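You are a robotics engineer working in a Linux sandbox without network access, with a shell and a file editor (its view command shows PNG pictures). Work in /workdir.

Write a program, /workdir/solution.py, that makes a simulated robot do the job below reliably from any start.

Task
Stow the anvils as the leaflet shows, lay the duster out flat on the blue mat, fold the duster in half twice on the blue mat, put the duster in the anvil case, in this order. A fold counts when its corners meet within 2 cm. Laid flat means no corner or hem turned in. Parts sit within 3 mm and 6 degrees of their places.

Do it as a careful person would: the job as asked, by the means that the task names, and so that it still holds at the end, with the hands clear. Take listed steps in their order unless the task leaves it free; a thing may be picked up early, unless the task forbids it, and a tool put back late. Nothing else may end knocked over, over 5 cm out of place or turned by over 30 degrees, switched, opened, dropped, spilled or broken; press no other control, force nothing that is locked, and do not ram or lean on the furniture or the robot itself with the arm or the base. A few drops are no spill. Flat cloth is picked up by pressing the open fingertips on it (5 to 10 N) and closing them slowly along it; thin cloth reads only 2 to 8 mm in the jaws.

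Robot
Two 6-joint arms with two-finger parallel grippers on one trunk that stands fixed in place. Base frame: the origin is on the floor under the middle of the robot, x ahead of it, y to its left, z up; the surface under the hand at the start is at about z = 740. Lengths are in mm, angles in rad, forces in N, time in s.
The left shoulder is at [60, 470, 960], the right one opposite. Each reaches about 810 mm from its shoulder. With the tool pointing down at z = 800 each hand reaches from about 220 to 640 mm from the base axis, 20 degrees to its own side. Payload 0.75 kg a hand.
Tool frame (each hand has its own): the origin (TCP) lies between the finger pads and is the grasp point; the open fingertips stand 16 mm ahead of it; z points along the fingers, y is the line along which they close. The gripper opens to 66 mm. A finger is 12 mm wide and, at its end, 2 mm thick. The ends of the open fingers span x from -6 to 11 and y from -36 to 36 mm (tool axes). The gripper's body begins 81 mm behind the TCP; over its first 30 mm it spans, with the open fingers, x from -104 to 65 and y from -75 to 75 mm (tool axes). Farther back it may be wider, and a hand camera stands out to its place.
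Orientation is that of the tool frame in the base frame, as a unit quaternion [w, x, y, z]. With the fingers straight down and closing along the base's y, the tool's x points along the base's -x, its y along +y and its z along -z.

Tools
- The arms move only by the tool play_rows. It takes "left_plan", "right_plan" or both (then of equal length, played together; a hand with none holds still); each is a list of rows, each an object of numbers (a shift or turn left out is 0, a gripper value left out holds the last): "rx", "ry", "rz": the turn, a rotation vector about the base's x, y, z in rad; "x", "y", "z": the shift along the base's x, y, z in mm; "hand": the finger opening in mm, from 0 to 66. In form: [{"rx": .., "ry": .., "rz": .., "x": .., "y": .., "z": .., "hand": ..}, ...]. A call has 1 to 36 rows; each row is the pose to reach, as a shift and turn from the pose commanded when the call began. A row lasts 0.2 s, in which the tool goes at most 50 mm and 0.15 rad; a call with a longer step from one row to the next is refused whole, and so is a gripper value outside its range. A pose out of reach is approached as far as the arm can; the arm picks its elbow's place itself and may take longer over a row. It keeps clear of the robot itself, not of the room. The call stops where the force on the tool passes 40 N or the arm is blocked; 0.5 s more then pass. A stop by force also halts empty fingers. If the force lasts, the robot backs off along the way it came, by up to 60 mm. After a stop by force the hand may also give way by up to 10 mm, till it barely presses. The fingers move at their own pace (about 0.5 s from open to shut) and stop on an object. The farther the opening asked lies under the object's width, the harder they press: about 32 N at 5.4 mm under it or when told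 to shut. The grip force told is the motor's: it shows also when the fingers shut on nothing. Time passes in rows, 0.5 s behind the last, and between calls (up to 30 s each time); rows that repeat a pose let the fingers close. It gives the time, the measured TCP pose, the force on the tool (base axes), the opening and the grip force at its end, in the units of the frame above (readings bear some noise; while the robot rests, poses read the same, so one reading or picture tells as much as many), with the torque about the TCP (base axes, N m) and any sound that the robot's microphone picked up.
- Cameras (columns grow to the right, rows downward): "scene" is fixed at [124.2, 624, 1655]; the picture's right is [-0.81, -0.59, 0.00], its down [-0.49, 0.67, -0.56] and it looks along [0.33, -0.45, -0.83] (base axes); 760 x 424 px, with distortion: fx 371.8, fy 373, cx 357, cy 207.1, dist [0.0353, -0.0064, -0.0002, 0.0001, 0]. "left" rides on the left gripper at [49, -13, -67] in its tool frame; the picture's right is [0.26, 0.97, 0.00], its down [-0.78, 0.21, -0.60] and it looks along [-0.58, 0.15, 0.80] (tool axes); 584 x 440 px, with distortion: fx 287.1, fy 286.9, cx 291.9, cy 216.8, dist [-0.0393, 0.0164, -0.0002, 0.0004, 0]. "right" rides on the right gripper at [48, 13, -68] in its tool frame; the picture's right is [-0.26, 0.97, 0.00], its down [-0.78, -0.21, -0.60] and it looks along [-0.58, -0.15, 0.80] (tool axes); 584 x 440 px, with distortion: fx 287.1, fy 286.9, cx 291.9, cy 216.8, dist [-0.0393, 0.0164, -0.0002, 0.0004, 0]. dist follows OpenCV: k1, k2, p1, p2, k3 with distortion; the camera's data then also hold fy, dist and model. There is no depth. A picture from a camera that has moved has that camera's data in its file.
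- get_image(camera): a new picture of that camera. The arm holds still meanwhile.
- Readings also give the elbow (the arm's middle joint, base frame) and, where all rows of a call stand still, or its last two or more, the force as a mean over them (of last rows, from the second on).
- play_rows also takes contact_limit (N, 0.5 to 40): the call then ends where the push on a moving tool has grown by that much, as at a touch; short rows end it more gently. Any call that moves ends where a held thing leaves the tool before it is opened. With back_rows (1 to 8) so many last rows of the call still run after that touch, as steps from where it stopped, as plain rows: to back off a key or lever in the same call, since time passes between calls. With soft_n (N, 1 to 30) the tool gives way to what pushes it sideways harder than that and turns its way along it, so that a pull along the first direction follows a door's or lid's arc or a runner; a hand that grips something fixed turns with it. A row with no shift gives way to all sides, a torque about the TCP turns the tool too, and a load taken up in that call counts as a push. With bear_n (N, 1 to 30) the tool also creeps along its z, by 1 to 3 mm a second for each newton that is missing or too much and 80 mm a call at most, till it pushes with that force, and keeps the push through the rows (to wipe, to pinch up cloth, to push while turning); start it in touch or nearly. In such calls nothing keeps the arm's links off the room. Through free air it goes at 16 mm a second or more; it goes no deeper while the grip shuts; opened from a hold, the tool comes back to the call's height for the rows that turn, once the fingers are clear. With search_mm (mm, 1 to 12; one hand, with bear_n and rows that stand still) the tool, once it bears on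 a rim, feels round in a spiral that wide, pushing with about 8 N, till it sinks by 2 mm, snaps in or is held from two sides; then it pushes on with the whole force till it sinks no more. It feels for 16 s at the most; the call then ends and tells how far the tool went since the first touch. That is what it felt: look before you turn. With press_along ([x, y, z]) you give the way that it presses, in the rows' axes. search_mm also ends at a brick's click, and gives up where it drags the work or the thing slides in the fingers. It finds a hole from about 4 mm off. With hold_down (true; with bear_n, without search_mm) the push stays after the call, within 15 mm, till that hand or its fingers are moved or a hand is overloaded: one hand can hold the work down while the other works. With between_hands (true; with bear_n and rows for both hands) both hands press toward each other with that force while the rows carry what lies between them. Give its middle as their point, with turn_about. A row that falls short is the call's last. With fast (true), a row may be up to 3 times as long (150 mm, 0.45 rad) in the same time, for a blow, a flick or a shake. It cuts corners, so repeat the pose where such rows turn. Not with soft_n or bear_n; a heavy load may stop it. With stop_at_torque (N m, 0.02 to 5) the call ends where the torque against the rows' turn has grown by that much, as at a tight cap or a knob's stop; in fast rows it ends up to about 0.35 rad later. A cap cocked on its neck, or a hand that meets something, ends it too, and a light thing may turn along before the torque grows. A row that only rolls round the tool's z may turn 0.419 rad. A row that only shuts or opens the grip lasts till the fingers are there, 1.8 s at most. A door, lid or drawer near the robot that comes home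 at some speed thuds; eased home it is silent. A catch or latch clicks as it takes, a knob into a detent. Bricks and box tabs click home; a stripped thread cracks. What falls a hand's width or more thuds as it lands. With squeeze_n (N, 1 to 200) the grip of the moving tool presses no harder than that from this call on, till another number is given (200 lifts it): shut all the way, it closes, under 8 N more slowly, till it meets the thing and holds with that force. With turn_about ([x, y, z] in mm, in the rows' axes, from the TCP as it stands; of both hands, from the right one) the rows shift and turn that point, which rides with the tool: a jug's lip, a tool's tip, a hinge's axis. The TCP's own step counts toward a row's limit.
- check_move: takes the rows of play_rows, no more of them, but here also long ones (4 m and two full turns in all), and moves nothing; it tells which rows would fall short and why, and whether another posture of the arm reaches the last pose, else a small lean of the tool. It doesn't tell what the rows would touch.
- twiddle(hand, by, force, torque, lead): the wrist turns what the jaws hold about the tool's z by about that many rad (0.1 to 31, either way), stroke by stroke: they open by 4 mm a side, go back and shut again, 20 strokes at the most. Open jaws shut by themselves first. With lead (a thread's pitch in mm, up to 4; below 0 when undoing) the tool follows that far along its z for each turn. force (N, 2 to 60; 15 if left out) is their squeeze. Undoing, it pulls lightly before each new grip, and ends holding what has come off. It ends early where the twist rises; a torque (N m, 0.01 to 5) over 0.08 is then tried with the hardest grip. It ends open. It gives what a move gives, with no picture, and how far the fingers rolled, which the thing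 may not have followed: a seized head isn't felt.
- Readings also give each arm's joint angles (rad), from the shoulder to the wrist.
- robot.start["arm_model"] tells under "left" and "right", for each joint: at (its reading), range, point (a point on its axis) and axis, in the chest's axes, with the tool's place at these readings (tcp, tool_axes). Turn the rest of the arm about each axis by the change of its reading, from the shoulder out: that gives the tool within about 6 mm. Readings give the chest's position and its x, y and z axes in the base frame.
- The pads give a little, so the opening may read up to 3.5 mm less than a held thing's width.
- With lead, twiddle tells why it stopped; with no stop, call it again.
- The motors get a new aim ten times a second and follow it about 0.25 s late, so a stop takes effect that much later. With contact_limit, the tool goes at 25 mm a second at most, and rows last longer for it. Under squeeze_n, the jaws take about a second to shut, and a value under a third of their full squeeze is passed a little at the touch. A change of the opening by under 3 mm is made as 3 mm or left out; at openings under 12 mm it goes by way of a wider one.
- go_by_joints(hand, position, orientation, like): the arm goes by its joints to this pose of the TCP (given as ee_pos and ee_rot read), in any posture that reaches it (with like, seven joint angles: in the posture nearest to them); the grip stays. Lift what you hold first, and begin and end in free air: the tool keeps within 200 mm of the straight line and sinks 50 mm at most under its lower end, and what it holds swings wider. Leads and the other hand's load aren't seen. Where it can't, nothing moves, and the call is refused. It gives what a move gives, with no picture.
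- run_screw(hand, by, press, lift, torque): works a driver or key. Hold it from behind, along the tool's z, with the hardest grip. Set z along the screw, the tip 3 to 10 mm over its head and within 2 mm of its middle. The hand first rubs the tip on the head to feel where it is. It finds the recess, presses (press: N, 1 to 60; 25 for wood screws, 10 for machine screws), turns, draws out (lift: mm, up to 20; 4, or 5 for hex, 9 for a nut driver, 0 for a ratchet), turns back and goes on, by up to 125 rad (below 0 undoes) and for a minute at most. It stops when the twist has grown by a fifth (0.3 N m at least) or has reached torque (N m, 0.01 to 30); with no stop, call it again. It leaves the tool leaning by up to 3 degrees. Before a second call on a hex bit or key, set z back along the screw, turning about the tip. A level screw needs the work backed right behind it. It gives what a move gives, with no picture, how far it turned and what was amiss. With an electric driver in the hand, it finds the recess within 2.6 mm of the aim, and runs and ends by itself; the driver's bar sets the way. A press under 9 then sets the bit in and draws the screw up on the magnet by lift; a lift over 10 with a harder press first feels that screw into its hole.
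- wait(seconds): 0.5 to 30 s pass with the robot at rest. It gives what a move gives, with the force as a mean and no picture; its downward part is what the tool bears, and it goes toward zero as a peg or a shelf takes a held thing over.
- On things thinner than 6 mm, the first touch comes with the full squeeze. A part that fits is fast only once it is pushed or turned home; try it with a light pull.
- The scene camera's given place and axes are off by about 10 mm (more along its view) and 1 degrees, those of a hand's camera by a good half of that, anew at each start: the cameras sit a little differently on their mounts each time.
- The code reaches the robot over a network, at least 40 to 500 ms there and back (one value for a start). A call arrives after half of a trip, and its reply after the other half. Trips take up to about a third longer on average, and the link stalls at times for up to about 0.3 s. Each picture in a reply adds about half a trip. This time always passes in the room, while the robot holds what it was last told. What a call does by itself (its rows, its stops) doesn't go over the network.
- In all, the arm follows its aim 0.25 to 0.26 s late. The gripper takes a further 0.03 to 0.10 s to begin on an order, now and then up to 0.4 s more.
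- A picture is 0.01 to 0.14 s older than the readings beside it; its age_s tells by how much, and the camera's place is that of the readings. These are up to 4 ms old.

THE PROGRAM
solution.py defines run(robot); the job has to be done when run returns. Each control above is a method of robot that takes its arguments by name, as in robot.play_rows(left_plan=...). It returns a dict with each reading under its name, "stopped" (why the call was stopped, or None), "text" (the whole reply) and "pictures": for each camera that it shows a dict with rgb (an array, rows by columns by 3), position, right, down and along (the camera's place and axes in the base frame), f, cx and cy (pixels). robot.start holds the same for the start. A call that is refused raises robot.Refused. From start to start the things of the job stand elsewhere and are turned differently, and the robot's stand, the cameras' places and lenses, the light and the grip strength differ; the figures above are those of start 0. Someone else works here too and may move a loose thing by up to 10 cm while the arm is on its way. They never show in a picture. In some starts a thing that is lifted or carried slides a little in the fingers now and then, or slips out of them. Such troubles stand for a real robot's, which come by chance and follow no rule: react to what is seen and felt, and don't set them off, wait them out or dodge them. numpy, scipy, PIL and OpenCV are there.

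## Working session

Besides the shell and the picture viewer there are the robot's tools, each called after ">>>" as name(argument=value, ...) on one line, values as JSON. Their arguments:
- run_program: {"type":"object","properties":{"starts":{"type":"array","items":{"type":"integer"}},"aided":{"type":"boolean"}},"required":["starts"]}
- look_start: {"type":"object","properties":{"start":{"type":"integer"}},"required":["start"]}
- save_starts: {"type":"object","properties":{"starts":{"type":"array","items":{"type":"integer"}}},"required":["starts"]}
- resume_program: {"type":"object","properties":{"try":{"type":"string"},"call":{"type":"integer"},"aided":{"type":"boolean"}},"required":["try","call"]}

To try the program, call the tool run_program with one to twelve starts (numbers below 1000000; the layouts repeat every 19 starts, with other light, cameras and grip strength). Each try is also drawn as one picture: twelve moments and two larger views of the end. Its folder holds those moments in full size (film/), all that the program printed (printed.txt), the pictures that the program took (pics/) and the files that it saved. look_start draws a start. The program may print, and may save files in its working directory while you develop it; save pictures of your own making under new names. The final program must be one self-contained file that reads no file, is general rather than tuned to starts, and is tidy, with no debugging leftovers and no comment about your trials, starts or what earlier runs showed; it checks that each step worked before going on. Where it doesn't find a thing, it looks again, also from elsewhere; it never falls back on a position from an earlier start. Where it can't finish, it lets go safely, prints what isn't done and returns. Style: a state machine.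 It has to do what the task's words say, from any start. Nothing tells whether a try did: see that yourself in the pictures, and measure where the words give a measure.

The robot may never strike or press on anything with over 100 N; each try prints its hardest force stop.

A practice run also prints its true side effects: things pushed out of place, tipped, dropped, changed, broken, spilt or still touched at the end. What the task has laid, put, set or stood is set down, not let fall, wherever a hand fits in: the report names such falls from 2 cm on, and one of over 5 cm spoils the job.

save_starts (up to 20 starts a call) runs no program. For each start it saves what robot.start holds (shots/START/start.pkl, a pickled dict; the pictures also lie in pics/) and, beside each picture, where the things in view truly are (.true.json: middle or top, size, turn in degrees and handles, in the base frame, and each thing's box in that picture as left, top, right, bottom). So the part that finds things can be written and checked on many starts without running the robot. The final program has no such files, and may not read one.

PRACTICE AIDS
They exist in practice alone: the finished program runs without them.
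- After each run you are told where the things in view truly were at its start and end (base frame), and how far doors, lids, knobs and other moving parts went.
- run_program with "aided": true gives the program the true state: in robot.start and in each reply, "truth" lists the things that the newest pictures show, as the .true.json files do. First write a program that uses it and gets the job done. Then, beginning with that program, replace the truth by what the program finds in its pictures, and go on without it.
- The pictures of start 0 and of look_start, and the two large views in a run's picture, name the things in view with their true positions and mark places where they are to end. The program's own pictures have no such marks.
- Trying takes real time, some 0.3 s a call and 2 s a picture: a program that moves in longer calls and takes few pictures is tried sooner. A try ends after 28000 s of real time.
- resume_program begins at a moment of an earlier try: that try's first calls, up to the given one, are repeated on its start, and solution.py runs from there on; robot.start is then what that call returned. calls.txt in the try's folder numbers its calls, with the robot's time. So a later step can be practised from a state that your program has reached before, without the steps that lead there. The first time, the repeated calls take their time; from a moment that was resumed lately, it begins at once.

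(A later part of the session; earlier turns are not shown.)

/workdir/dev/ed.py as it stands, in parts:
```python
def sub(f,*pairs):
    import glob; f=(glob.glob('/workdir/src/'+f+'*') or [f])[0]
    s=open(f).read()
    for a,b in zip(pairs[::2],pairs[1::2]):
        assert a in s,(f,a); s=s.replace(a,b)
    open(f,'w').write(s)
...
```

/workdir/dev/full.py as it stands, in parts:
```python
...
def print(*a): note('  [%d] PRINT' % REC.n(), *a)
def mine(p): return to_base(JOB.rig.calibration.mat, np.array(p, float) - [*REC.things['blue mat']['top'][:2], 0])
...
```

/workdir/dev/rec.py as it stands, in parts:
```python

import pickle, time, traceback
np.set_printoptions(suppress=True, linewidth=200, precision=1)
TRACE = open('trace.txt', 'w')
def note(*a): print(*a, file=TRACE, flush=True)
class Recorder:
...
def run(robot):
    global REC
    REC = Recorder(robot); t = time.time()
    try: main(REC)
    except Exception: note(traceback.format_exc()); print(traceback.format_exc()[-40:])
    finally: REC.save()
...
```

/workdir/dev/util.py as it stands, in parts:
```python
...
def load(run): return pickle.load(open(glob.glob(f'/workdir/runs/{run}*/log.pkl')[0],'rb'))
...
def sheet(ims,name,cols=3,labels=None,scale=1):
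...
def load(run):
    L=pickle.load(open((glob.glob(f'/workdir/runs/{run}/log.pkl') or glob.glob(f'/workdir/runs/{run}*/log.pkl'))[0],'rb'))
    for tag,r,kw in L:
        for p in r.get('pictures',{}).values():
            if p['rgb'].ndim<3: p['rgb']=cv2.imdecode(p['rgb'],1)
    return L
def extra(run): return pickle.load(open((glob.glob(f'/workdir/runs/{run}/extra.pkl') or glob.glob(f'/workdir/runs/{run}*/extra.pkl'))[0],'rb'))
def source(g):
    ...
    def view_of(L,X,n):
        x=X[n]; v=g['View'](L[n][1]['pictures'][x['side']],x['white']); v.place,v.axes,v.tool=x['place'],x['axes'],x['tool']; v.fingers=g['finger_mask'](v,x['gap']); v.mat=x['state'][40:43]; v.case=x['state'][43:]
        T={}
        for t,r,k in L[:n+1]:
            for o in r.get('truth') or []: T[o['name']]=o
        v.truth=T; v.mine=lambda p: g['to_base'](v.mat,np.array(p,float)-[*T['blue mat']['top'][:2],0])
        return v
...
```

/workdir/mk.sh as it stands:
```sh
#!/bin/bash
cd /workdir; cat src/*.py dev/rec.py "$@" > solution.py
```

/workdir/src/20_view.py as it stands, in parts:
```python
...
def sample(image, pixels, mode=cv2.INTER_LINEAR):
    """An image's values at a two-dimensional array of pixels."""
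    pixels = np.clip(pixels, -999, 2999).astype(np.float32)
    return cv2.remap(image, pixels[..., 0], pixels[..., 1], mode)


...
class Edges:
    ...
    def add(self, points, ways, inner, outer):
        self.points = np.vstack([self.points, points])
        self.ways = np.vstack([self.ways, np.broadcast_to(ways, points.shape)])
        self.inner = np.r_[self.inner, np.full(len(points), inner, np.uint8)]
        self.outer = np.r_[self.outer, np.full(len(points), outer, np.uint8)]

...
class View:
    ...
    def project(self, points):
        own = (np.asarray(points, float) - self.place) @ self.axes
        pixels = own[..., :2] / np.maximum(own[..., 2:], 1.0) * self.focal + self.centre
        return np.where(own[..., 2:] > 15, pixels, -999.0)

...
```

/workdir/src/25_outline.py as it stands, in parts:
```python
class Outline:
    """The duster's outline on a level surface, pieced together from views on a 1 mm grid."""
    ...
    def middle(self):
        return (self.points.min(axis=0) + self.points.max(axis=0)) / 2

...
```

```bash
cd /workdir; cat src/40_rig.py src/50_anvilwork.py
```

```text
class Rig:
    """Moves the hands to true poses and takes calibrated pictures."""

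    def __init__(self, robot):
        self.robot = robot
        self.calibration = Calibration(robot.start)
        self.arms = self.calibration.arms
        self.white = {}
        self.matched = 0

    def picture(self, camera):
        view = View(self.robot.get_image(camera=camera)["pictures"][camera], self.white.get(camera))
        self.white[camera] = view.white
        return view

    def look(self, arm):
        view = self.picture(arm.side)
        self.matched = self.calibration.update(arm.side, view)
        return view

    def take(self, reply):
        for arm in self.arms.values():
            arm.read(reply)
        return reply

    def wait(self, seconds):
        self.take(self.robot.wait(seconds=seconds))

    def play(self, paths, gaps=None, **options):
        """Play equally long lists of joint readings, by arm."""
        steps, last = [], {arm: arm.aim for arm in paths}
        for index, readings in enumerate(zip(*paths.values())):
            aims = {arm: arm.command(joints) for arm, joints in zip(paths, readings)}
            parts = 1 + int(max(rows_between(last[arm], aims[arm], 48, 0.145) for arm in paths))
            for share in np.arange(1, parts + 1) / parts:
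                poses = {arm: between(last[arm], aims[arm], share) for arm in paths}
                steps.append((poses, gaps[index] if np.ndim(gaps) else gaps))
            last = aims
        for first in range(0, len(steps), 36):
            plans = {arm.side + "_plan": [] for arm in paths}
            for poses, gap in steps[first : first + 36]:
                for arm, (place, axes) in poses.items():
                    change = np.r_[place - arm.aim[0], turn_of(axes @ arm.aim[1].T)]
                    row = dict(zip(("x", "y", "z", "rx", "ry", "rz"), change.tolist()))
                    if gap is not None:
                        row["hand"] = float(gap)
                    plans[arm.side + "_plan"].append(row)
            reply = self.take(self.robot.play_rows(**plans, **options))
            if reply["stopped"] or "out of reach" in reply["text"]:
                for arm in paths:
                    arm.lose_aim()
                raise Hitch(reply["stopped"] or "a move fell short")
            for arm in paths:
                arm.aim = poses[arm]

    @staticmethod
    def shares(rows):
        """How much of a move is done after each row: steady, then easing to a stop."""
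        steps = np.r_[np.ones(max(0, int(np.ceil(rows - 1.0)))), 0.65, 0.3, 0.1]
        return np.cumsum(steps) / steps.sum()

    def swing(self, goals, gap=None):
        """Go to joint readings, by arm, with all joints turning evenly."""
        rows = 0.0
        for arm, joints in goals.items():
            poses = [arm.pose(stage) for stage in np.linspace(arm.goal, joints, 9)]
            rows = max(rows, *(8 * rows_between(*pair, 38, 0.12) for pair in zip(poses, poses[1:])))
        shares = np.r_[0.3 / max(rows, 1.0) * 0.6, self.shares(rows)]
        paths = {arm: arm.goal + np.outer(shares, goals[arm] - arm.goal) for arm in goals}
        self.play(paths, gap)

    def clearance(self, plan):
        """How near the arms come to each other on a list of swings, at each of their stages."""
        now, gaps = {arm: arm.goal for arm in self.arms.values()}, []
        for goals in plan:
            for stage in zip(*(np.linspace(now[arm], goals.get(arm, now[arm]), 12) for arm in now)):
                (left, radii), (right, others) = (arm.body(at, 50) for arm, at in zip(now, stage))
                gaps.append((cdist(left, right) - radii[:, None] - others).min())
            now.update(goals)
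        return gaps

    def rest(self, arm):
        """The readings at which an arm is out of the other's way."""
        point = np.array([320.0, 300 * arm.sign, 1030.0])
        return arm.solve(*arm.tip_pose(point, tool_axes(-0.6 * arm.sign)))

    def go(self, goals, gap=None):
        """Swing to readings, by arm, in an order that keeps the arms clear of each other."""
        plans = [[goals]]
        for aside in (False, True):
            for first, second in (self.arms.values(), reversed(self.arms.values())):
                turns = [{arm: goals[arm]} for arm in (first, second) if arm in goals]
                plans.append([{second: self.rest(second)}] * aside + turns)
        for plan in plans:
            gaps = self.clearance(plan)
            if gaps[-1] > 8 and min(gaps) > min(30, gaps[0] - 4, gaps[-1] - 4):
                break
        else:
            raise Hitch("the arms are in each other's way")
        for step in plan:
            self.swing(step, gap)
        for arm, joints in goals.items():
            if not arm.aim_known:
                self.take_aim(arm, joints)

    def line(self, goals, gap=None, step=20.0, **options):
        """Go straight to true poses, by arm, by at most step a row."""
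        starts = {arm: arm.pose(arm.goal) for arm in goals}
        shares = self.shares(max(rows_between(starts[arm], goals[arm], step, 0.08) for arm in goals))
        poses = {arm: [between(starts[arm], goals[arm], share) for share in shares] for arm in goals}
        self.follow(poses, gap, **options)

    def follow(self, poses, gaps=None, **options):
        """Play equally long lists of true poses, by arm."""
        paths = {}
        for arm in poses:
            path = [arm.goal]
            for pose in poses[arm]:
                path.append(arm.solve(*pose, seed=path[-1]))
                if path[-1] is None:
                    raise Hitch(f"a pose is out of the {arm.side} arm's reach")
            paths[arm] = path[1:]
        self.play(paths, gaps, **options)

    def grip(self, arms, gaps, **options):
        """Move only the fingers, one opening a row."""
        self.play({arm: [arm.goal] * len(gaps) for arm in arms}, gaps, **options)

    def take_aim(self, arm, joints):
        """Go to readings in free air by an absolute command, so that the command is known."""
        place, axes = arm.command(joints)
        reply = self.robot.go_by_joints(
            hand=arm.side,
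            position=place.tolist(),
            orientation=np.roll(Rotation.from_matrix(axes).as_quat(), 1).tolist(),
            like=np.insert(joints, 2, 0.0).tolist(),
        )
        arm.aim, arm.aim_known = (place, axes), True
        if self.take(reply)["stopped"]:
            arm.lose_aim()

    def reach(self, holds, gap=None):
        """Swing to holds, by arm. A hold is a point for the fingertips and the tool's axes."""
        goals = {arm: arm.solve(*arm.tip_pose(*hold)) for arm, hold in holds.items()}
        if any(joints is None for joints in goals.values()):
            raise Hitch("a hold is out of reach")
        self.go(goals, gap)

    def park(self, *arms):
        goals = {arm: self.rest(arm) for arm in arms}
        if any(abs(arm.goal - joints).max() > 0.01 for arm, joints in goals.items()):
            self.go(goals, OPEN)

    def carry(self, *stages, step=20.0, gap=None):
        """Lead the fingertips through a list of holds, from the first, at which they are."""
        legs = [
            1e-6 + max(rows_between(start[arm], end[arm], step, 0.09) for arm in start)
            for start, end in zip(stages, stages[1:])
        ]
        ends, poses = np.cumsum(legs), {arm: [] for arm in stages[0]}
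        for done in self.shares(ends[-1]) * ends[-1]:
            leg = min(np.searchsorted(ends, done), len(legs) - 1)
            share = 1 - (ends[leg] - done) / legs[leg]
            for arm, path in poses.items():
                path.append(arm.tip_pose(*between(stages[leg][arm], stages[leg + 1][arm], share)))
        self.follow(poses, gap)

    def rise(self, arms, height, step=20.0):
        """Move the hands straight up; a stretched arm leans its tool to do so."""
        holds = {}
        for arm in arms:
            arm.press = 0.0
            place, axes = arm.pose(arm.goal)
            holds[arm] = (place + axes @ TIP, axes)
        self.carry(holds, moved(holds, UP * height), step=step)

    def touch(self, holds, force):
        """Lower the fingertips to holds on a surface, till they press on it with this force."""

        def pose(arm, height):
            return arm.tip_pose(*moved(holds, UP * height)[arm])

        for arm in holds:
            arm.press = 2.0
        self.line({arm: pose(arm, 2.0) for arm in holds}, step=10)
        for height in (1.0, 0.0, -1.0, -2.0, -3.0):
            lacks = {arm: force + Arm.FRICTION - arm.force[2] for arm in holds}
            weak = [arm for arm in holds if lacks[arm] > 1]
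            if not weak:
                break
            for arm in weak:
                arm.press += min(lacks[arm], force + 2)
            self.follow({arm: [pose(arm, height)] for arm in weak})


# ---------------------------------------------------------------- stowing the anvils


class AnvilStates:
    """The states that stow the anvils, with the left hand. Each returns the next state."""

    # Where the hand looks for anvils, in the case's frame; the first three cover their usual places.
    LOOKOUTS = (
        (-235, -40), (-235, 110), (-145, 190), (-200, -170), (-110, 0), (-240, 250),
        (-60, 200), (-90, -170), (-250, 30), (-160, 290),
    )  # fmt: skip
    # How far above the underside of each head the fingertips take hold; the vee is held by its cheeks.
    GRIP_HEIGHT = {"flat": 4.5, "vee": 13.5, "ball": 4.0, "spot": 4.0}
    CARRY_HEIGHT = BLOCK_TOP + 62
    STEEPEST_TILT = 56 * DEG

    def __init__(self, rig, then):
        self.rig, self.then = rig, then
        self.arm, self.places = rig.arms["left"], rig.calibration
        self.loose = self.places.empty_holes
        self.sightings = {}
        self.held = None
        self.lookouts = []
        self.plan_search()

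    # Looking.

    def plan_search(self, around=None):
        """List places to look from, with whether to look for a fallen anvil too."""
        points = [to_base(self.places.case, (x, y, 940.0)) for x, y in self.LOOKOUTS]
        first = [(point, False) for point in points[:3]]
        if around is not None:
            above = np.array([np.clip(around[0] - 45, 275, 520), around[1] + 10, 915.0])
            points.sort(key=lambda point: length(point - above))
            first = [(above, True)]
        self.lookouts = first + [(point, True) for point in points]

    def busy_spots(self, view):
        """Points on bench, mat and felt near which a view shows short edges."""
        spans = np.arange(-264, 90, 1.5), np.arange(-260, 330, 1.5), [0.0]
        grid = to_base(self.places.case, np.dstack(np.meshgrid(*spans)))
        grid[..., 2] = self.places.surface(grid)
        heads, height = grid + UP * 28, view.place[2] - BENCH - 30
        pixels = view.project(heads)
        shown = view.shows(pixels) & (length(heads - view.place) < 1.45 * height + 40)
        edged = shown & (length(sample(view.grain(1.5 * view.focal[0] / height), pixels)) > 0.35)
        busy = shown & (ndimage.uniform_filter(1.0 * edged, 33) > 0.03) & (grid[..., 2] < BLOCK_TOP)
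        return list(grid[4::16, ::16][busy[4::16, ::16]])

    def sight(self, fallen, also_at=()):
        """Note the loose anvils that the hand's camera shows now."""
        view = self.rig.look(self.arm)
        spots = self.busy_spots(view) + list(also_at)
        for name, anvil in seek(view, self.loose, spots, self.loose[:1] * fallen).items():
            if anvil.score > (0.26 if anvil.lean < 0.1 else 0.2):
                self.sightings[name] = anvil

    def look_at_held(self):
        """The held anvil as it sits in the fingers now, which may have let it slide."""
        view = self.rig.look(self.arm)
        anvil = expected = self.held.carried(ORIGIN, view.tool)
        ray, axle = unit(anvil.middle - view.place), view.tool[1][:, 1]
        for depths, pitches, reach, step in (
            (np.arange(-6, 11, 2), np.arange(-16, 17, 4), 9, 0.9),
            (np.arange(-2, 2.1, 1), np.arange(-3, 3.1, 1.5), 2, 0.3),
        ):
            tries = (anvil.changed(ray * by, axle * pitch * DEG) for by in depths for pitch in pitches)
            anvil = max(
                (each.matched(view, reach, step, held=True) for each in tries),
                key=lambda each: each.score - 0.25 * length(each.axes[:, 2] - expected.axes[:, 2]),
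            )
        if anvil.score > 0.14:
            self.held = anvil.carried(view.tool, ORIGIN)

    # Planning.

    def seat(self, name):
        """An anvil as the leaflet shows it in the case."""
        hole = to_base(self.places.case, (HOLE_X, HOLE_Y[name], BLOCK_TOP))
        return Anvil(name, hole, turn(UP * self.places.case[2]))

    def posture_at_hole(self, name):
        """The tool's yaw and the least tilt with which it reaches an anvil's hole."""
        above = self.seat(name).place + UP * 40
        yaw = self.places.case[2] if name == "vee" else self.arm.bearing(above)
        tilts = np.arange(8, 40) * DEG
        spares = [self.arm.spare(above, tool_axes(yaw, tilt)) for tilt in tilts]
        return yaw, np.interp(14, spares, tilts)

    def distance_to_things(self, points):
        """How far points are from the case and from the anvils other than the one in turn."""
        own = to_own(self.places.case, points)
        distances = [box_distance(own, *box) for box in CASE_BOXES]
        others = [self.sightings[name] for name in self.loose[1:] if name in self.sightings]
        for anvil in others + [self.seat(name) for name in HOLE_Y if name not in self.loose]:
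            own = (points - anvil.place) @ anvil.axes
            beyond = own[:, 2] - np.clip(own[:, 2], -SHANK, anvil.shape.points[:, 2].max())
            distances.append(np.hypot(np.maximum(length(own[:, :2]) - anvil.shape.radius, 0), beyond))
        return np.min(distances, axis=0)

    def room(self, pose, gap):
        """How much room the hand has at a pose; below 0 if it can't be there."""
        joints = self.arm.solve(*pose)
        if not Arm.at_ease(joints) or self.arm.solve(pose[0] + UP * 100, pose[1], joints) is None:
            return -1.0
        points, radii = self.arm.body(joints, gap)
        to_platform = (box_distance(points, *PLATFORM) - radii).min()
        return min(to_platform / 2 - 4, (self.distance_to_things(points) - radii).min() - 3)

    def grasp_pose(self, anvil, axes):
        """The tool's pose with the middle of its pads on the anvil's head."""
        if anvil.lean > 0.1:
            ground = self.places.surface(anvil.middle)
            tip = anvil.middle + 6 * axes[:, 2]
            tip[2] = max(tip[2], ground + 7)
        else:
            tip = anvil.place + at_height(6 * axes[:, 2], self.GRIP_HEIGHT[anvil.name])
        return tip - axes @ TIP, axes

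    def plan_grasp(self, anvil):
        """The tool's axes and opening that leave most room and suit what comes next."""
        wanted, tilt = self.posture_at_hole(anvil.name)
        yaws, tilts = np.arange(-110, 70, 10) * DEG, [tilt]
        if anvil.lean > 0.1:
            tilt = max(self.STEEPEST_TILT - anvil.lean - 4 * DEG, -38 * DEG)
            tilts = [tilt, 0.0, 20 * DEG]
            if anvil.lean < 3:
                wanted = heading(anvil.axes[:, 2])
                yaws = [wanted, wanted + np.pi]
        elif anvil.name == "vee":
            yaws = heading(anvil.axes[:, 0]) + np.array([0, np.pi])
        options = []
        for yaw, lean, margin in product(yaws, tilts, (22, 12)):
            axes, gap = tool_axes(yaw, lean), 2 * anvil.shape.radius + margin
            room = self.room(self.grasp_pose(anvil, axes), gap)
            if room > 0:
                unwanted = 5 * abs(wrap(yaw - wanted)) + 50 * abs(lean - tilt)
                options.append((min(room, 18) + 0.55 * margin - unwanted, axes, gap))
        if not options:
            raise GiveUp(f"the hand has no room to take the {anvil.name} anvil")
        return max(options, key=lambda option: option[0])[1:]

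    def plan_set_down(self, lean):
        """The tool's pose that sets the held anvil down with this lean, where there is room."""
        own = self.held.axes[:, 2]
        tilt = wrap(np.arctan2(-own[0], -own[2]) - lean)
        options = []
        for x, y, swing in product(range(-180, -29, 50), range(-200, 251, 50), (-0.6, 0.0, 0.6)):
            point = to_base(self.places.case, (x, y, 0.0))
            point[2] = self.places.surface(point)
            yaw = self.arm.bearing(point) + swing + np.pi / 2 * (lean < 0)
            axes = tool_axes(yaw, tilt)
            anvil = self.held.carried(ORIGIN, (np.zeros(3), axes))
            place = Anvil.resting(anvil.name, point, anvil.lean).place - anvil.place
            space = self.distance_to_things(point[None] + UP * 20)[0] - 45
            spare = 60 if lean == 0 else 470 - self.arm.distance(point)
            room = min(self.room((place, axes), OPEN), space, spare, 25)
            options.append((room - 0.02 * abs(self.arm.distance(point) - 430), (place, axes)))
        room, pose = max(options, key=lambda option: option[0])
        if room < 0:
            raise GiveUp("there is no room to set the anvil down")
        return pose

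    # Moving.

    def lift(self):
        """Raise the held anvil till it is clear of the other things."""
        place, axes = self.arm.pose(self.arm.goal)
        height = self.CARRY_HEIGHT - self.held.carried(ORIGIN, (place, axes)).place[2]
        self.rig.line({self.arm: (place + UP * height, axes)}, step=14)
        if self.arm.gap < 12:
            raise Hitch("the anvil has left the fingers")

    def release(self, margin):
        self.rig.grip([self.arm], [min(self.arm.gap + margin, OPEN)] * 2)
        self.held = None
        self.rig.rise([self.arm], 64, step=14)

    def set_down(self):
        """Set the held anvil down on a free place, as nearly upright as this grip allows."""
        arm, rig = self.arm, self.rig
        self.lift()
        self.look_at_held()
        own = self.held.axes[:, 2]
        needed = np.arctan2(-own[0], -own[2])
        lean = 0.0 if -0.7 < needed < self.STEEPEST_TILT else np.sign(needed) * np.pi / 2
        place, axes = self.plan_set_down(lean)
        rig.go({arm: arm.solve(place + UP * 100, axes)})
        rig.line({arm: (place + UP * 10, axes)}, step=14)
        rig.line({arm: (place - UP, axes)}, step=3)
        where = self.held.carried(ORIGIN, arm.pose()).middle
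        self.release(20)
        self.plan_search(where)

    def let_go(self):
        """Free the hand after a hitch; returns the state to go on with."""
        if self.held is not None and self.arm.gap > 12:
            self.set_down()
        else:
            self.held = None
            self.plan_search(self.arm.tip())
            self.rig.rise([self.arm], max(875 - self.arm.tip()[2], 5))
        return self.find_anvil

    # The states.

    def find_anvil(self):
        if not self.loose:
            return self.check_case
        first_round = len(self.loose) == len(HOLE_Y)
        while self.loose[0] not in self.sightings or (
            first_round and self.lookouts and not self.lookouts[0][1]
        ):
            if not self.lookouts:
                raise GiveUp(f"the {self.loose[0]} anvil is nowhere to be seen")
            point, fallen = self.lookouts.pop(0)
            self.rig.reach({self.arm: (point, tool_axes(-0.26, -0.2))}, OPEN)
            self.sight(fallen)
        return self.pick_anvil

    def pick_anvil(self):
        arm, rig, name = self.arm, self.rig, self.loose[0]
        known = self.sightings.pop(name)
        axes, gap = self.plan_grasp(known)
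        place, _ = self.grasp_pose(known, axes)
        rig.go({arm: arm.solve(place + UP * 100, axes)}, OPEN)
        rig.line({arm: (place + UP * 40, axes)})
        self.sight(known.lean > 0.1, [at_height(known.place, self.places.surface(known.place))])
        anvil = self.sightings.get(name)
        if anvil is None or not anvil.agrees_with(known):
            rig.rise([arm], 60)
            return self.find_anvil
        del self.sightings[name]
        rig.line({arm: self.grasp_pose(anvil, axes)}, gap, step=10)
        view = rig.look(arm)
        anvil = anvil.matched(view, 8, 0.5)
        if anvil.score < 0.15:
            raise Hitch(f"the {name} anvil is not between the fingers")
        rig.grip([arm], [0, 0])
        self.held = anvil.carried(view.tool, ORIGIN).centred()
        width = 2 * (VEE_HALF if name == "vee" and anvil.lean < 0.1 else anvil.shape.radius)
        if not -4 < arm.gap - width < 1.5:
            self.release(gap - arm.gap)
            raise Hitch(f"the {name} anvil sits badly in the fingers")
        return self.insert_anvil if anvil.lean < 0.1 else self.right_anvil

    def right_anvil(self):
        self.set_down()
        return self.find_anvil

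    def insert_anvil(self):
        arm, rig, name = self.arm, self.rig, self.loose[0]
        posture = tool_axes(*self.posture_at_hole(name))

        def over_hole(height):
            axes = turn(np.cross(posture @ self.held.axes[:, 2], UP)) @ posture
            return {arm: (self.seat(name).place + UP * height - axes @ self.held.place, axes)}

        def height():
            return self.held.carried(ORIGIN, arm.pose()).place[2] - BLOCK_TOP

        self.lift()
        rig.line(over_hole(self.CARRY_HEIGHT - BLOCK_TOP), step=25)
        rig.line(over_hole(SHANK + 13), step=10)
        self.look_at_held()
        rig.line(over_hole(SHANK + 5), step=4)
        rig.line(over_hole(SHANK - 9), step=3)
        if height() > SHANK - 4.5:
            with suppress(Hitch):  # the search always ends with a stop
                rig.play({arm: [arm.goal] * 3}, bear_n=5, search_mm=5, press_along=[0, 0, -1])
            arm.lose_aim()
            if height() > SHANK - 4.5:
                raise Hitch(f"the {name} anvil doesn't enter its hole")
        rig.line(over_hole(0.0), step=4)
        self.release(10)
        self.loose.remove(name)
        return self.check_anvil if self.loose else self.check_case

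    def check_anvil(self):
        return self.check_seats(list(HOLE_Y)[: list(HOLE_Y).index(self.loose[0])][-1:])

    def check_case(self):
        return self.check_seats(HOLE_Y)

    def check_seats(self, names):
        """Look whether these anvils sit home; one that doesn't is loose again."""
        view = self.rig.look(self.arm)
        self.plan_search()
        for name in names:
            for back in (None, 45, 25):
                if back is not None:
                    point = self.seat(name).place + (-back, 10, 75)
                    self.rig.reach({self.arm: (point, tool_axes(-0.26))}, OPEN)
                    view = self.rig.look(self.arm)
                seat = self.seat(name)
                anvil = seat.refined(view)
                twist = abs(wrap(heading(anvil.axes[:, 0]) - self.places.case[2], np.pi))
                if anvil.score > 0.22 and length(anvil.place - seat.place) < 2.5 and twist < 5 * DEG:
                    break
            else:
                self.loose.insert(0, name)
                self.plan_search(seat.place)
                if anvil.score > 0.22:
                    self.sightings[name] = anvil
                break
        return self.find_anvil if self.loose else self.then
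```

```bash
cd /workdir; cat src/60_duster.py src/70_job.py; cat dev/res.py dev/ed.py tr.sh show.py last.py top.py dev/util.py
```

```text
# ---------------------------------------------------------------- the duster


def pinch_hold(arm, point, across, facing, tilt=0.0, lean=0.0):
    """A hold that closes along across, with both tips on the cloth, tilted as far as reach needs.

    Of the two ways to turn the hand it takes the one nearer to the heading facing. With lean,
    the finger ahead along across stands higher than the other.
    """
    yaw = facing + wrap(heading(across) + np.pi / 2 - facing, np.pi)
    options = [(each, 0.0) for each in np.arange(tilt, 34 * DEG, DEG)]
    options += [(34 * DEG, share) for share in np.linspace(0, 1, 21)]
    for each, share in options:
        axes = turn(np.cross(across, UP) * lean) @ tool_axes(yaw, each)
        axes = turn(UP * share * wrap(arm.bearing(point) - yaw)) @ axes
        if arm.spare(point, axes) > 0 or tilt < 0:
            break
    return point, axes


def fold_line(firsts, seconds):
    """A point on the line that best mirrors some corners onto others, and the way across it."""
    firsts, seconds = np.array(firsts), np.array(seconds)
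    middle = (firsts + seconds).mean(axis=0) / 2

    def miss(across):
        return (length(firsts - 2 * np.outer((firsts - middle) @ across, across) - seconds) ** 2).sum()

    angles = heading((seconds - firsts).sum(axis=0)) + np.linspace(-0.1, 0.1, 81)
    return middle, min(map(toward, angles), key=miss)


class DusterStates:
    """The states that lay out, fold and stow the duster. Each returns the next state."""

    # A towed cloth swings round like a trailer; this is its radius of gyration under friction.
    GYRATION = 108.0

    def __init__(self, rig, then):
        self.rig, self.then = rig, then
        self.left, self.right = (rig.arms[side] for side in SIDES)
        self.places = rig.calibration
        mat = self.places.mat
        # Off the robot's middle, where one arm can reach past the other.
        self.goal = np.array([mat[0] - 38, np.copysign(np.clip(abs(mat[1]), 60, 85), mat[1]), 0.0])
        self.middle = to_base(mat, (-20, -MAT_HALF - 60, MAT_TOP))
        self.outline = None
        self.stage = self.check_flat
        self.tows = 0
        self.holds = {}

    # Looking.

    def survey(self, z=MAT_TOP + 1, height=313.0):
        """Look at the duster from as many places as it takes to see all of its outline."""
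        arm, other = (self.left, self.right) if self.middle[1] > -30 else (self.right, self.left)
        self.rig.park(other)
        outline, targets = Outline(self.places.mat, z), [self.middle]
        elsewhere = [to_base(self.places.mat, (0, y, z)) for y in (-300, 0, 150 * arm.sign)]
        for _ in range(6):
            point = at_height(targets[-1] + (-0.39 * height, 10 * arm.sign, 0), MAT_TOP + height)
            point[:2] = np.clip(point[0], 270, 480), arm.sign * max(arm.sign * point[1], -40)
            self.rig.reach({arm: (point, tool_axes(-0.26 * arm.sign, -0.06))}, OPEN)
            outline.add(self.rig.look(arm))
            unseen = outline.points[outline.hidden] if outline.area > 4000 else np.array(elsewhere)
            if not len(unseen):
                break
            targets.append(unseen[cdist(unseen, targets).min(axis=1).argmax()])
        if outline.area < 4000:
            raise GiveUp("the duster is nowhere to be seen")
        self.outline, self.middle = outline, outline.middle()
        return outline.corners()

    def glance(self, arm, z=MAT_TOP + 1):
        """The part of the outline that a hand sees from just above its hold."""
        outline = Outline(self.places.mat, z).add(self.rig.look(arm))
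        if outline.area < 1000:
            raise Hitch("the duster is not under the hand")
        return outline

    def place(self):
        """The open duster's x, y and yaw, from its left hem."""
        far, near = self.outline.corners()[:2]
        along = level(far - near)
        return np.r_[((far + near) / 2 + np.cross(along, UP) * CLOTH / 2)[:2], heading(along)]

    # Moving.

    def stroke(self, arm, start, end, step=10.0):
        """Slide the cloth under the shut fingertips from one point to another."""
        start, end = at_height(start, MAT_TOP), at_height(end, MAT_TOP)
        trailing = -6 * DEG if arm.distance(end) > arm.distance(start) else 6 * DEG
        holds = {arm: (start, tool_axes(arm.bearing(start) - 0.3 * arm.sign, trailing))}
        self.rig.park(self.left if arm is self.right else self.right)
        self.rig.reach(moved(holds, UP * 50), 0)
        self.rig.touch(holds, 3.0)
        self.rig.carry(holds, moved(holds, end - start + 5 * unit(end - start)), step=step)
        self.rig.rise(holds, 50)

    def pinch(self, holds):
        """Press the open fingertips on the cloth and shut them."""
        self.rig.touch(holds, 5.0)
        self.rig.grip(holds, [0, 0])
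        self.take_hold(holds)

    def take_hold(self, holds):
        self.holds = holds
        for arm in holds:
            arm.press = 0.0
        self.check_hold()

    def check_hold(self):
        if any(arm.gap < 0.8 for arm in self.holds):
            raise Hitch("the fingers hold no cloth")

    def release(self, gap=40.0):
        arms, self.holds = list(self.holds), {}
        self.rig.grip(arms, [gap])
        self.rig.rise(arms, 60)

    def drape(self, end, way):
        """Lift the held line till both halves hang, and sweep it along a way down to a point."""
        holds = self.holds
        first, second = (point for point, _ in holds.values())
        swing = turn(UP * wrap(heading(way) + np.pi / 2 - heading(first - second), np.pi))
        last = {
            arm: (at_height(end + swing @ (point - (first + second) / 2), MAT_TOP), swing @ axes)
            for arm, (point, axes) in holds.items()
        }
        sweep = ((165, 146), (135, 116), (85, 72), (35, 30), (0, 9))
        stages = [moved(last, UP * height - way * back) for back, height in sweep]
        self.rig.carry(holds, moved(holds, UP * 140), stages[0])
        self.rig.wait(1.0)
        self.check_hold()
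        self.rig.carry(*stages, step=12)
        self.middle = at_height(end - way * CLOTH / 4, MAT_TOP)
        self.release()

    def let_go(self):
        """Lay back what is held after a hitch; returns the state to go on with."""
        holding = {arm: hold for arm, hold in self.holds.items() if arm.gap > 0.8}
        if holding:
            self.rig.line({arm: arm.tip_pose(*hold) for arm, hold in moved(self.holds, UP * 8).items()})
        if self.holds:
            self.release()
        low = [arm for arm in (self.left, self.right) if arm.tip()[2] < MAT_TOP + 45]
        if low:
            self.rig.rise(low, 60)
        return self.stage

    # Laying it flat.

    def plan_tow(self, place):
        """The arm and the stroke, begun on the mat, that bring the duster nearest to its goal."""
        goal, options = self.goal, []
        limit = max(abs(place[2]) + 10 * DEG, 15 * DEG)
        for quarter, inset, share in product(range(4), (24, 8), np.linspace(-1, 1, 41)):
            aside = share * (CLOTH / 2 - inset - 3)
            own = turn(UP * quarter * np.pi / 2) @ (aside, CLOTH / 2 - inset, 0)
            start = to_base(place, own)
            full, way = length(to_base(goal, own) - start), unit(to_base(goal, own) - start)
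            pulls = unit(start - at_height(place, 0)) @ way > (0.3 if full > 40 else -0.1)
            if not pulls or self.places.mat_depth(start) < 7 or self.outline.depth(start) < 5:
                continue
            for arm in (self.left, self.right):
                yaw, end = place[2], start
                while length(end - start) < full and abs(yaw) < limit:
                    if arm.distance(end + 5 * way) > np.clip(arm.distance(end), 590, 700):
                        break
                    lever = np.cross(turn(UP * yaw) @ own, way)[2]
                    yaw, end = yaw + 5 * lever / (own @ own + self.GYRATION**2), end + 5 * way
                if length(end - start) >= min(full, 40):
                    short = length(end - to_base((*goal[:2], yaw), own))
                    cost = 0.4 * short + 300 * abs(yaw - goal[2]) - 0.6 * inset + 0.02 * abs(aside)
                    options.append((cost, arm, start, end))
        if not options:
            raise GiveUp("the duster lies out of reach")
        return min(options, key=lambda option: option[0])[1:]

    def lift_onto_mat(self, corner, along, shift):
        """Take the left hem near a corner and carry it over the mat's edge."""
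        arm, inward = self.right, np.cross(along, UP) * np.sign(along[0])

        def hold():
            point = at_height(corner + 14 * inward + 30 * along, BENCH + 1)
            return {arm: pinch_hold(arm, point, inward, arm.bearing(point), lean=2.5 * DEG)}

        self.rig.reach(moved(hold(), UP * 60), 40)
        corner = self.glance(arm).corner(unit(-inward - along))
        holds = hold()
        self.pinch(holds)
        path = (0, 5, 28), shift + UP * 30, shift + (0, 40, 8)
        self.rig.carry(holds, *(moved(holds, np.array(by)) for by in path), step=10)
        self.release(56)

    def check_flat(self):
        corners, place = self.survey(), self.place()
        slack = 1 + self.tows / 4
        if length(place[:2] - self.goal[:2]) > 11 * slack or abs(place[2]) > 4 * DEG * slack:
            return self.tow_duster
        hems = length(corners - np.roll(corners, 1, axis=0))
        if hems.min() < CLOTH - 8:
            return self.smooth_duster
        return self.fold_once

    def tow_duster(self):
        self.tows += 1
        place, (far, near) = self.place(), self.outline.corners()[:2]

        def on_mat(point):
            return to_own(self.places.mat, point)[1] + MAT_HALF

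        lead, tail = (far, near) if on_mat(far) > max(on_mat(near), 16) else (near, far)
        along = level(tail - lead)
        # A hem crosses the mat's edge without catching only at a slant.
        lack = 23 * DEG + np.sign(along[0]) * place[2]
        if on_mat(lead) < 16:
            shift = (50 - on_mat(lead)) * ((0, 1, 0) + along * 0.8 * np.clip(lack / 0.5, 0, 1))
            self.lift_onto_mat(lead, along, shift)
        elif on_mat(tail) < 2 and lack > 5 * DEG:
            start = lead + 12 * along + np.clip(on_mat(lead) - 12, 8, 16) * toward(place[2] - np.pi / 2)
            shift = unit((0, 1, 0) + 0.25 * along) * lack * 300
            self.stroke(self.right, start, start + shift)
            shift *= 0.6
        else:
            arm, start, end = self.plan_tow(place)
            shift = end - start
            self.stroke(arm, start, end)
        self.middle = at_height(place + shift, MAT_TOP)
        return self.check_flat

    def smooth_duster(self):
        """Draw out the hem that a wrinkle shortens most."""
        corners, options = self.outline.corners(), []
        hems = length(corners - np.roll(corners, 1, axis=0))
        worst = int(hems.argmin())
        for one, other in ((worst, worst - 1), (worst - 1, worst)):
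            start = corners[one] + 30 * unit(corners[one - 2] - corners[one])
            end = start + level(corners[one] - corners[other]) * (CLOTH + 1 - hems[worst])
            for arm in (self.left, self.right):
                if arm.distance(end) < np.clip(arm.distance(start), 620, 700):
                    cost = length(corners[one] - corners[one - 2]) + 0.01 * arm.distance(start)
                    options.append((cost, arm, start, end))
        if not options:
            raise GiveUp("a wrinkle in the duster is out of reach")
        self.stroke(*min(options, key=lambda option: option[0])[1:], step=5)
        return self.check_flat

    # Folding it.

    def fold_once(self):
        far_left, near_left, near_right, far_right = self.outline.corners()
        near, far = (self.right, self.left) if self.goal[1] > 0 else (self.left, self.right)
        middle, across = fold_line([far_right, near_right], [far_left, near_left])
        along, middle = np.cross(across, UP), at_height(middle, MAT_TOP)
        holds = {far: pinch_hold(far, middle + 124 * along, across, 0.0)}
        tilt = np.clip(np.arccos(-holds[far][1][2, 2]) - 12 * DEG, 8 * DEG, 22 * DEG)
        holds[near] = pinch_hold(near, middle - 122 * along, across, 0.0, tilt)
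        self.rig.reach(moved(holds, UP * 60), 36)
        if not 8 < self.glance(far).depth(holds[far][0]) < 40:
            raise Hitch("the duster has moved")
        self.pinch(holds)
        self.drape(np.array([self.goal[0], 95 if self.goal[1] > 0 else -45, 0]), toward(np.pi / 2))
        self.stage = self.check_first_fold
        return self.stage

    def check_first_fold(self):
        self.survey(MAT_TOP + 2)
        return self.fold_twice

    def fold_twice(self):
        _, _, near, far = self.outline.corners()
        middle, across = at_height((near + far) / 2, MAT_TOP), level(far - near)
        along = np.cross(UP, across)
        hem, crease = self.outline.edge(middle, -along), self.outline.edge(middle, along)

        def holds():
            return {
                self.right: pinch_hold(self.right, hem + 9 * along, across, np.pi / 2, 22 * DEG),
                self.left: pinch_hold(self.left, crease - 13 * along + UP, across, np.pi / 2, -20 * DEG),
            }

        self.rig.reach(moved(holds(), UP * 40), 38)
        closer = self.glance(self.right).edge(hem, -along)
        if length(closer - hem) > 10:
            raise Hitch("the duster has moved")
        hem = closer
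        self.pinch(holds())
        aside = min(np.clip((hem + crease)[1] / 2, -30, 30), self.places.mat[1] + MAT_HALF - 100)
        self.drape(np.array([self.goal[0] - 100, aside, 0]), toward(np.pi))
        self.stage = self.check_second_fold
        return self.stage

    def check_second_fold(self):
        self.middle[1] = max(self.middle[1], -25)
        self.survey(MAT_TOP + 6, 190)
        return self.stow_duster

    # Putting it away.

    def stow_duster(self):
        """Gather the folded edge against one finger, so that the layers can't shift, and carry it."""
        arm, rig = self.left, self.rig
        inward = toward(self.outline.yaw())
        inner = at_height(self.outline.edge(self.middle, -inward) + 47 * inward, MAT_TOP + 6)
        _, axes = pinch_hold(arm, inner - 25 * inward, inward, -np.pi / 2, lean=0.11)

        def hold(point, axes, gap):
            return {arm: (point - axes[:, 1] * gap / 2, axes)}

        def slide_fingers(point, axes, gaps):
            rig.follow({arm: [arm.tip_pose(*hold(point, axes, max(gap, 4))[arm]) for gap in gaps]}, gaps)

        rig.reach(moved(hold(inner, axes, 50), UP * 50), 50)
        if not 35 < self.glance(arm, MAT_TOP + 8).depth(inner) < 60:
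            raise Hitch("the duster has moved")
        rig.touch(hold(inner, axes, 50), 5.0)
        slide_fingers(inner, axes, [*range(45, 5, -5), 0, 0])
        holds = hold(inner, axes, 4)
        self.take_hold(holds)

        axes = turn(UP * (self.places.case[2] - heading(inward))) @ axes
        sweep = ((36, 165), (40, 100), (-14, 48), (-49, 20), (-62, 10))
        points = [to_base(self.places.case, (x, 0, FELT_TOP + z)) for x, z in sweep]
        stages = [hold(point, axes, 4) for point in points]
        lifts = [moved(holds, inward * by + UP * z) for by, z in ((30, 70), (70, 140), (75, 165))]
        rig.carry(holds, *lifts, stages[0])
        rig.wait(1.0)
        self.check_hold()
        rig.carry(*stages, step=12)
        slide_fingers(points[-1], axes, [14, 20, 26, 32])
        self.holds, self.stage = {}, self.check_stowed
        rig.rise([arm], 90)
        return self.stage

    def check_stowed(self):
        self.middle = to_base(self.places.case, (-37, 0, FELT_TOP))
        self.survey(FELT_TOP + 6, 190)
        return self.then


# ---------------------------------------------------------------- the job


class Job:
    """The state machine. A state is a method that does one step and returns the next state."""

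    MOST_VISITS, MOST_HITCHES = 24, 10

    def __init__(self, robot):
        self.robot, self.rig = robot, Rig(robot)
        self.anvils = self.duster = self.part = None

    def get_bearings(self):
        """Find the mat and the case, and learn the arms' errors by looking at them."""
        rig, places = self.rig, self.rig.calibration
        views = {name: View(picture) for name, picture in self.robot.start["pictures"].items()}
        rig.white = {name: view.white for name, view in views.items()}
        for side in SIDES:
            places.fit_mount(side, views[side])
        mat = [(BLUE, MAT_TOP, -MAT_HALF, MAT_HALF, MAT_HALF)]
        case = [(FELT, FELT_TOP, -130, 56, 95), (WOOD, BLOCK_TOP, BLOCK_FRONT, CASE_BACK, CASE_HALF)]
        for name, parts in (("mat", mat), ("case", case)):
            place, _ = locate(views.values(), parts)
            if place is None:
                raise GiveUp(f"the {name} is nowhere to be seen")
            places.set_place(name, place)
        for side, arm in rig.arms.items():
            places.update(side, views[side])
        for arm in rig.arms.values():
            high = np.array([330, places.mat[1] / 2 + 230 * arm.sign, 1100])
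            rig.take_aim(arm, arm.solve(high, tool_axes(-0.4 * arm.sign, -0.2)))
            rig.look(arm)
        for arm in reversed(rig.arms.values()):
            low = np.array([450, places.mat[1] * 0.3 + 120 * arm.sign, 920])
            rig.go({arm: arm.solve(low, tool_axes(-0.1 * arm.sign, 0.15))})
            rig.look(arm)
            rig.park(rig.arms["right"])
        self.part = self.anvils = AnvilStates(rig, then=self.turn_to_duster)
        return self.anvils.find_anvil

    def turn_to_duster(self):
        self.part = self.duster = DusterStates(self.rig, then=None)
        return self.duster.check_flat

    def run(self):
        state, visits, hitches = self.get_bearings, Counter(), 0
        try:
            while state:
                visits[state] += 1
                if visits[state] > self.MOST_VISITS:
                    raise GiveUp(f"the step {state.__name__} doesn't succeed")
                try:
                    state = state()
                except (Hitch, self.robot.Refused) as hitch:
                    print(f"Hitch in {state.__name__}: {hitch}")
                    hitches += 1
                    if hitches > self.MOST_HITCHES or not self.part:
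                        raise GiveUp(hitch) from hitch
                    state = self.part.let_go
        except GiveUp as reason:
            print(f"Stopped: {reason}.")
        self.rig.park(*self.rig.arms.values())


def run(robot):
    Job(robot).run()
import sys,base64,zlib; sys.path.insert(0,'/workdir/dev')
from util import *
L=load(sys.argv[1]); X=extra(sys.argv[1]); n=int(sys.argv[2]); d=dict(X[n])
st=dict(X.get('start') or L[0][1]); st.pop('pictures',None); d['start']=st
d['white']={**X.get('white',{}),**{x['side']:x['white'] for k,x in X.items() if isinstance(k,int)}}
open('/workdir/tmp/resume.py','w').write('\nimport base64, zlib\nRESUME = pickle.loads(zlib.decompress(base64.b64decode(%r)))\n'%base64.b64encode(zlib.compress(pickle.dumps(d))))
def sub(f,*pairs):
    import glob; f=(glob.glob('/workdir/src/'+f+'*') or [f])[0]
    s=open(f).read()
    for a,b in zip(pairs[::2],pairs[1::2]):
        assert a in s,(f,a); s=s.replace(a,b)
    open(f,'w').write(s)
def put(f,name,text):
    """replace a method or function by name"""
    import glob,re; f=(glob.glob('/workdir/src/'+f+'*') or [f])[0]; s=open(f).read()
    m=re.search(r'^( *)def '+name+r'\(.*?\n(?=\n+ {0,%d}\S|\n*\Z)'%(len(re.search(r'^( *)def '+name+r'\(',s,re.M).group(1))),s,re.M|re.S)
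    open(f,'w').write(s[:m.start()]+text.strip('\n')+'\n'*bool(text)+s[m.end()+(not text):])
#!/bin/bash
for d in runs/$1*; do echo "== $d"; tail -n +${2:-4} $d/trace.txt | awk '/^Traceback/{t=1} t&&/^  /{if(/^  File/)l=$0; next} /^Traceback/{next} {if(t&&l){print l; l=""} print}' | sed 's/duster //; s/, /,/g; s/\. \+/ /g; s/\.\]/]/g; s/\[ \+/[/g; s/  \+/ /g' | cut -c1-${3:-170}; done
import sys; sys.path.insert(0,'/workdir/dev')
from util import *
# show.py scale cols run[:from[:to[:cam]]] ...
ims=[];lab=[]
for a in sys.argv[3:]:
    a=a.split(':'); L=load(a[0])
    if len(a)>1 and ',' in a[1]: sel=[int(x) for x in a[1].split(',') if x]
    else: sel=range(int(a[1]) if len(a)>1 else 1,min(len(L),int(a[2])+1 if len(a)>2 else 9999))
    for n in sel:
        for c,p in L[n][1].get('pictures',{}).items():
            if len(a)>3 and c!=a[3]: continue
            im=p['rgb']
            if c=='scene':
                X=np.array([450,0,800])-p['position']; u=p['cx']+p['f']*(X@p['right'])/(X@p['along']); v=p['cy']+p['f']*(X@p['down'])/(X@p['along']); s=p['f']/(X@p['along'])*1.6
                im=cv2.warpAffine(im,np.array([[s,0,u-292*s],[0,s,v-220*s]]),(584,440),flags=cv2.WARP_INVERSE_MAP|cv2.INTER_CUBIC)
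            ims.append(im); lab.append(f"{a[0].split('start')[-1]}:{n}{c[0]}")
sheet(ims,'/workdir/tmp/a.png',int(sys.argv[2]),lab,float(sys.argv[1]))
import sys; sys.path.insert(0,'/workdir/dev')
from util import *
# last.py run scale indices
ims=[];lab=[];idx=[int(x) for x in sys.argv[3].split(',')]
for d in sorted(glob.glob(f'/workdir/runs/{sys.argv[1]}*')):
    L=load(d.split('/')[-1]); P=[(n,c,p) for n,(t,r,k) in enumerate(L) for c,p in r.get('pictures',{}).items() if c!='scene']
    for i in idx:
        n,c,p=P[max(i,-len(P))]; ims.append(p['rgb']); lab.append(f"{d.split('start')[-1]}:{n}{c[0]}")
sheet(ims,'/workdir/tmp/a.png',int(sys.argv[4]) if len(sys.argv)>4 else len(idx),lab,float(sys.argv[2]))
import sys; sys.path.insert(0,'/workdir/dev')
from util import *
source(globals())
# top.py span scale cols run:n,n ...   (top-down views, x up, y left)
ims=[];lab=[];S=float(sys.argv[1]);sc=float(sys.argv[2])
for a in sys.argv[4:]:
    r,ns=a.split(':')
    for d in sorted(glob.glob(f'/workdir/runs/{r}' if 'start' in r else f'/workdir/runs/{r}*')):
        d=d.split('/')[-1]; L=load(d); X=extra(d); keys=[k for k in X if isinstance(k,int)]
        for n in ns.split(','):
            if n.lstrip('-').isdigit(): n=int(n); n=keys[n] if n<0 else n
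            else:
                import re
                m=re.findall(r'\[(\d+)\] '+n.replace('_',' '),open(f'/workdir/runs/{d}/trace.txt').read())
                if not m: continue
                n=max(k for k in keys if k<=int(m[-1]))
            v=view_of(L,X,n); o=Outline(v,744); C=v.mine(v.truth['duster']['own_corners']) if 'duster' in v.truth else np.zeros((0,3))
            c=(o.points.min(0)+o.points.max(0))/2 if o.area else v.tool[0]
            g=np.arange(S/2,-S/2,-1/sc); Y,Xx=np.meshgrid(g+c[1],g+c[0]); im=np.clip(sample(v.colour,v.project(np.dstack([Xx,Y,0*Y+744])),cv2.INTER_CUBIC)*215,0,255).astype(np.uint8)
            for i,p in enumerate(C): cv2.circle(im,(int((S/2+c[1]-p[1])*sc),int((S/2+c[0]-p[0])*sc)),2,[(255,0,0),(0,160,0),(0,0,0),(255,0,255)][i],-1)
            ims.append(im); lab.append(f"{d.split('start')[-1]}:{n}")
sheet(ims,'/workdir/tmp/a.png',min(len(ims),int(sys.argv[3])),lab)
import pickle,cv2,numpy as np,glob,json,sys
def load(run): return pickle.load(open(glob.glob(f'/workdir/runs/{run}*/log.pkl')[0],'rb'))
def pics(log,cam=None):
    out=[]
    for tag,r,cmd in log:
        for c,p in r.get('pictures',{}).items():
            if cam in(None,c): out.append((tag,c,p,r))
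    return out
def sheet(ims,name,cols=3,labels=None,scale=1):
    ims=[cv2.resize(np.ascontiguousarray(i),None,fx=scale,fy=scale,interpolation=cv2.INTER_CUBIC if scale>1 else cv2.INTER_AREA) for i in ims]
    h=max(i.shape[0] for i in ims); w=max(i.shape[1] for i in ims)
    rows=(len(ims)+cols-1)//cols
    S=np.zeros((rows*h,cols*w,3),np.uint8)
    for k,i in enumerate(ims):
        if i.ndim==2: i=np.dstack([i]*3)
        y,x=k//cols*h,k%cols*w
        S[y:y+i.shape[0],x:x+i.shape[1]]=i[:,:,::-1]
        cv2.putText(S,str(labels[k] if labels else k),(x+5,y+18),0,0.55,(255,0,255),2)
    cv2.imwrite(name,S)
def load(run):
    L=pickle.load(open((glob.glob(f'/workdir/runs/{run}/log.pkl') or glob.glob(f'/workdir/runs/{run}*/log.pkl'))[0],'rb'))
    for tag,r,kw in L:
        for p in r.get('pictures',{}).values():
            if p['rgb'].ndim<3: p['rgb']=cv2.imdecode(p['rgb'],1)
    return L
def extra(run): return pickle.load(open((glob.glob(f'/workdir/runs/{run}/extra.pkl') or glob.glob(f'/workdir/runs/{run}*/extra.pkl'))[0],'rb'))
def source(g):
    exec(''.join(open(f).read() for f in sorted(glob.glob('/workdir/src/*.py'))),g)
    np.set_printoptions(precision=1,suppress=True,linewidth=200)
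    def view_of(L,X,n):
        x=X[n]; v=g['View'](L[n][1]['pictures'][x['side']],x['white']); v.place,v.axes,v.tool=x['place'],x['axes'],x['tool']; v.fingers=g['finger_mask'](v,x['gap']); v.mat=x['state'][40:43]; v.case=x['state'][43:]
        T={}
        for t,r,k in L[:n+1]:
            for o in r.get('truth') or []: T[o['name']]=o
        v.truth=T; v.mine=lambda p: g['to_base'](v.mat,np.array(p,float)-[*T['blue mat']['top'][:2],0])
        return v
    g['view_of']=view_of

import os
if os.path.exists('/workdir/tmp/a.png'): os.remove('/workdir/tmp/a.png')
```

```bash
cd /workdir; python - <<'E'
import sys; sys.path.insert(0,'dev')
from ed import *
sub('dev/rec.py',"import pickle, time, traceback","import builtins, pickle, time, traceback","def note(*a): print(","def note(*a): builtins.print(","; print(traceback.format_exc()[-40:])","; builtins.print(traceback.format_exc()[-40:])")
E
cat > dev/res.py <<'E'
import sys,base64,zlib; sys.path.insert(0,'/workdir/dev')
from util import *
# res.py run state [which]
L=load(sys.argv[1]); X=extra(sys.argv[1]); keys=[k for k in X if isinstance(k,str) and k.startswith(sys.argv[2])]; k=keys[int(sys.argv[3]) if len(sys.argv)>3 else -1]; d=dict(X[k]); print(keys,k)
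st=dict(X.get('start') or L[0][1]); st.pop('pictures',None); d['start']=st
open('/workdir/tmp/resume.py','w').write('\nimport base64, zlib\nRESUME = pickle.loads(zlib.decompress(base64.b64decode(%r)))\n'%base64.b64encode(zlib.compress(pickle.dumps(d))))
E
cat > top.py <<'E'
import sys; sys.path.insert(0,'/workdir/dev')
from util import *
source(globals())
# top.py span scale cols run:n,n ...   (top-down views, x up, y left); n may be a check state's name
ims=[];lab=[];S=float(sys.argv[1]);sc=float(sys.argv[2])
for a in sys.argv[4:]:
    r,ns=a.split(':')
    for d in sorted(glob.glob(f'/workdir/runs/{r}' if 'start' in r else f'/workdir/runs/{r}*')):
        d=d.split('/')[-1]; L=load(d); X=extra(d); keys=[k for k in X if isinstance(k,int)]
        for n in ns.split(','):
            if n.lstrip('-').isdigit(): n=int(n); n=keys[n] if n<0 else n
            else:
                m=[int(k.split('@')[1]) for k in X if isinstance(k,str) and k.startswith('check_'+n)]
                m=[k for k in keys if m and k>m[-1]]
                if not m: continue
                n=m[0]
            v=view_of(L,X,n); o=Outline(v.mat,744).add(v); C=v.mine(v.truth['duster']['own_corners']) if 'duster' in v.truth else np.zeros((0,3))
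            c=o.middle() if o.area else v.tool[0]
            g=np.arange(S/2,-S/2,-1/sc); Y,Xx=np.meshgrid(g+c[1],g+c[0]); im=np.clip(sample(v.colour,v.project(np.dstack([Xx,Y,0*Y+744])),cv2.INTER_CUBIC)*215,0,255).astype(np.uint8)
            for i,p in enumerate(C): cv2.circle(im,(int((S/2+c[1]-p[1])*sc),int((S/2+c[0]-p[0])*sc)),2,[(255,0,0),(0,160,0),(0,0,0),(255,0,255)][i],-1)
            ims.append(im); lab.append(f"{d.split('start')[-1]}:{n}")
sheet(ims,'/workdir/tmp/a.png',min(len(ims),int(sys.argv[3])),lab)
E
./mk.sh dev/full.py; df -h /workdir | tail -1; du -sh runs
```

```text
/dev/vda        252G  3.6G   78G   5% /
2.1G	runs
```

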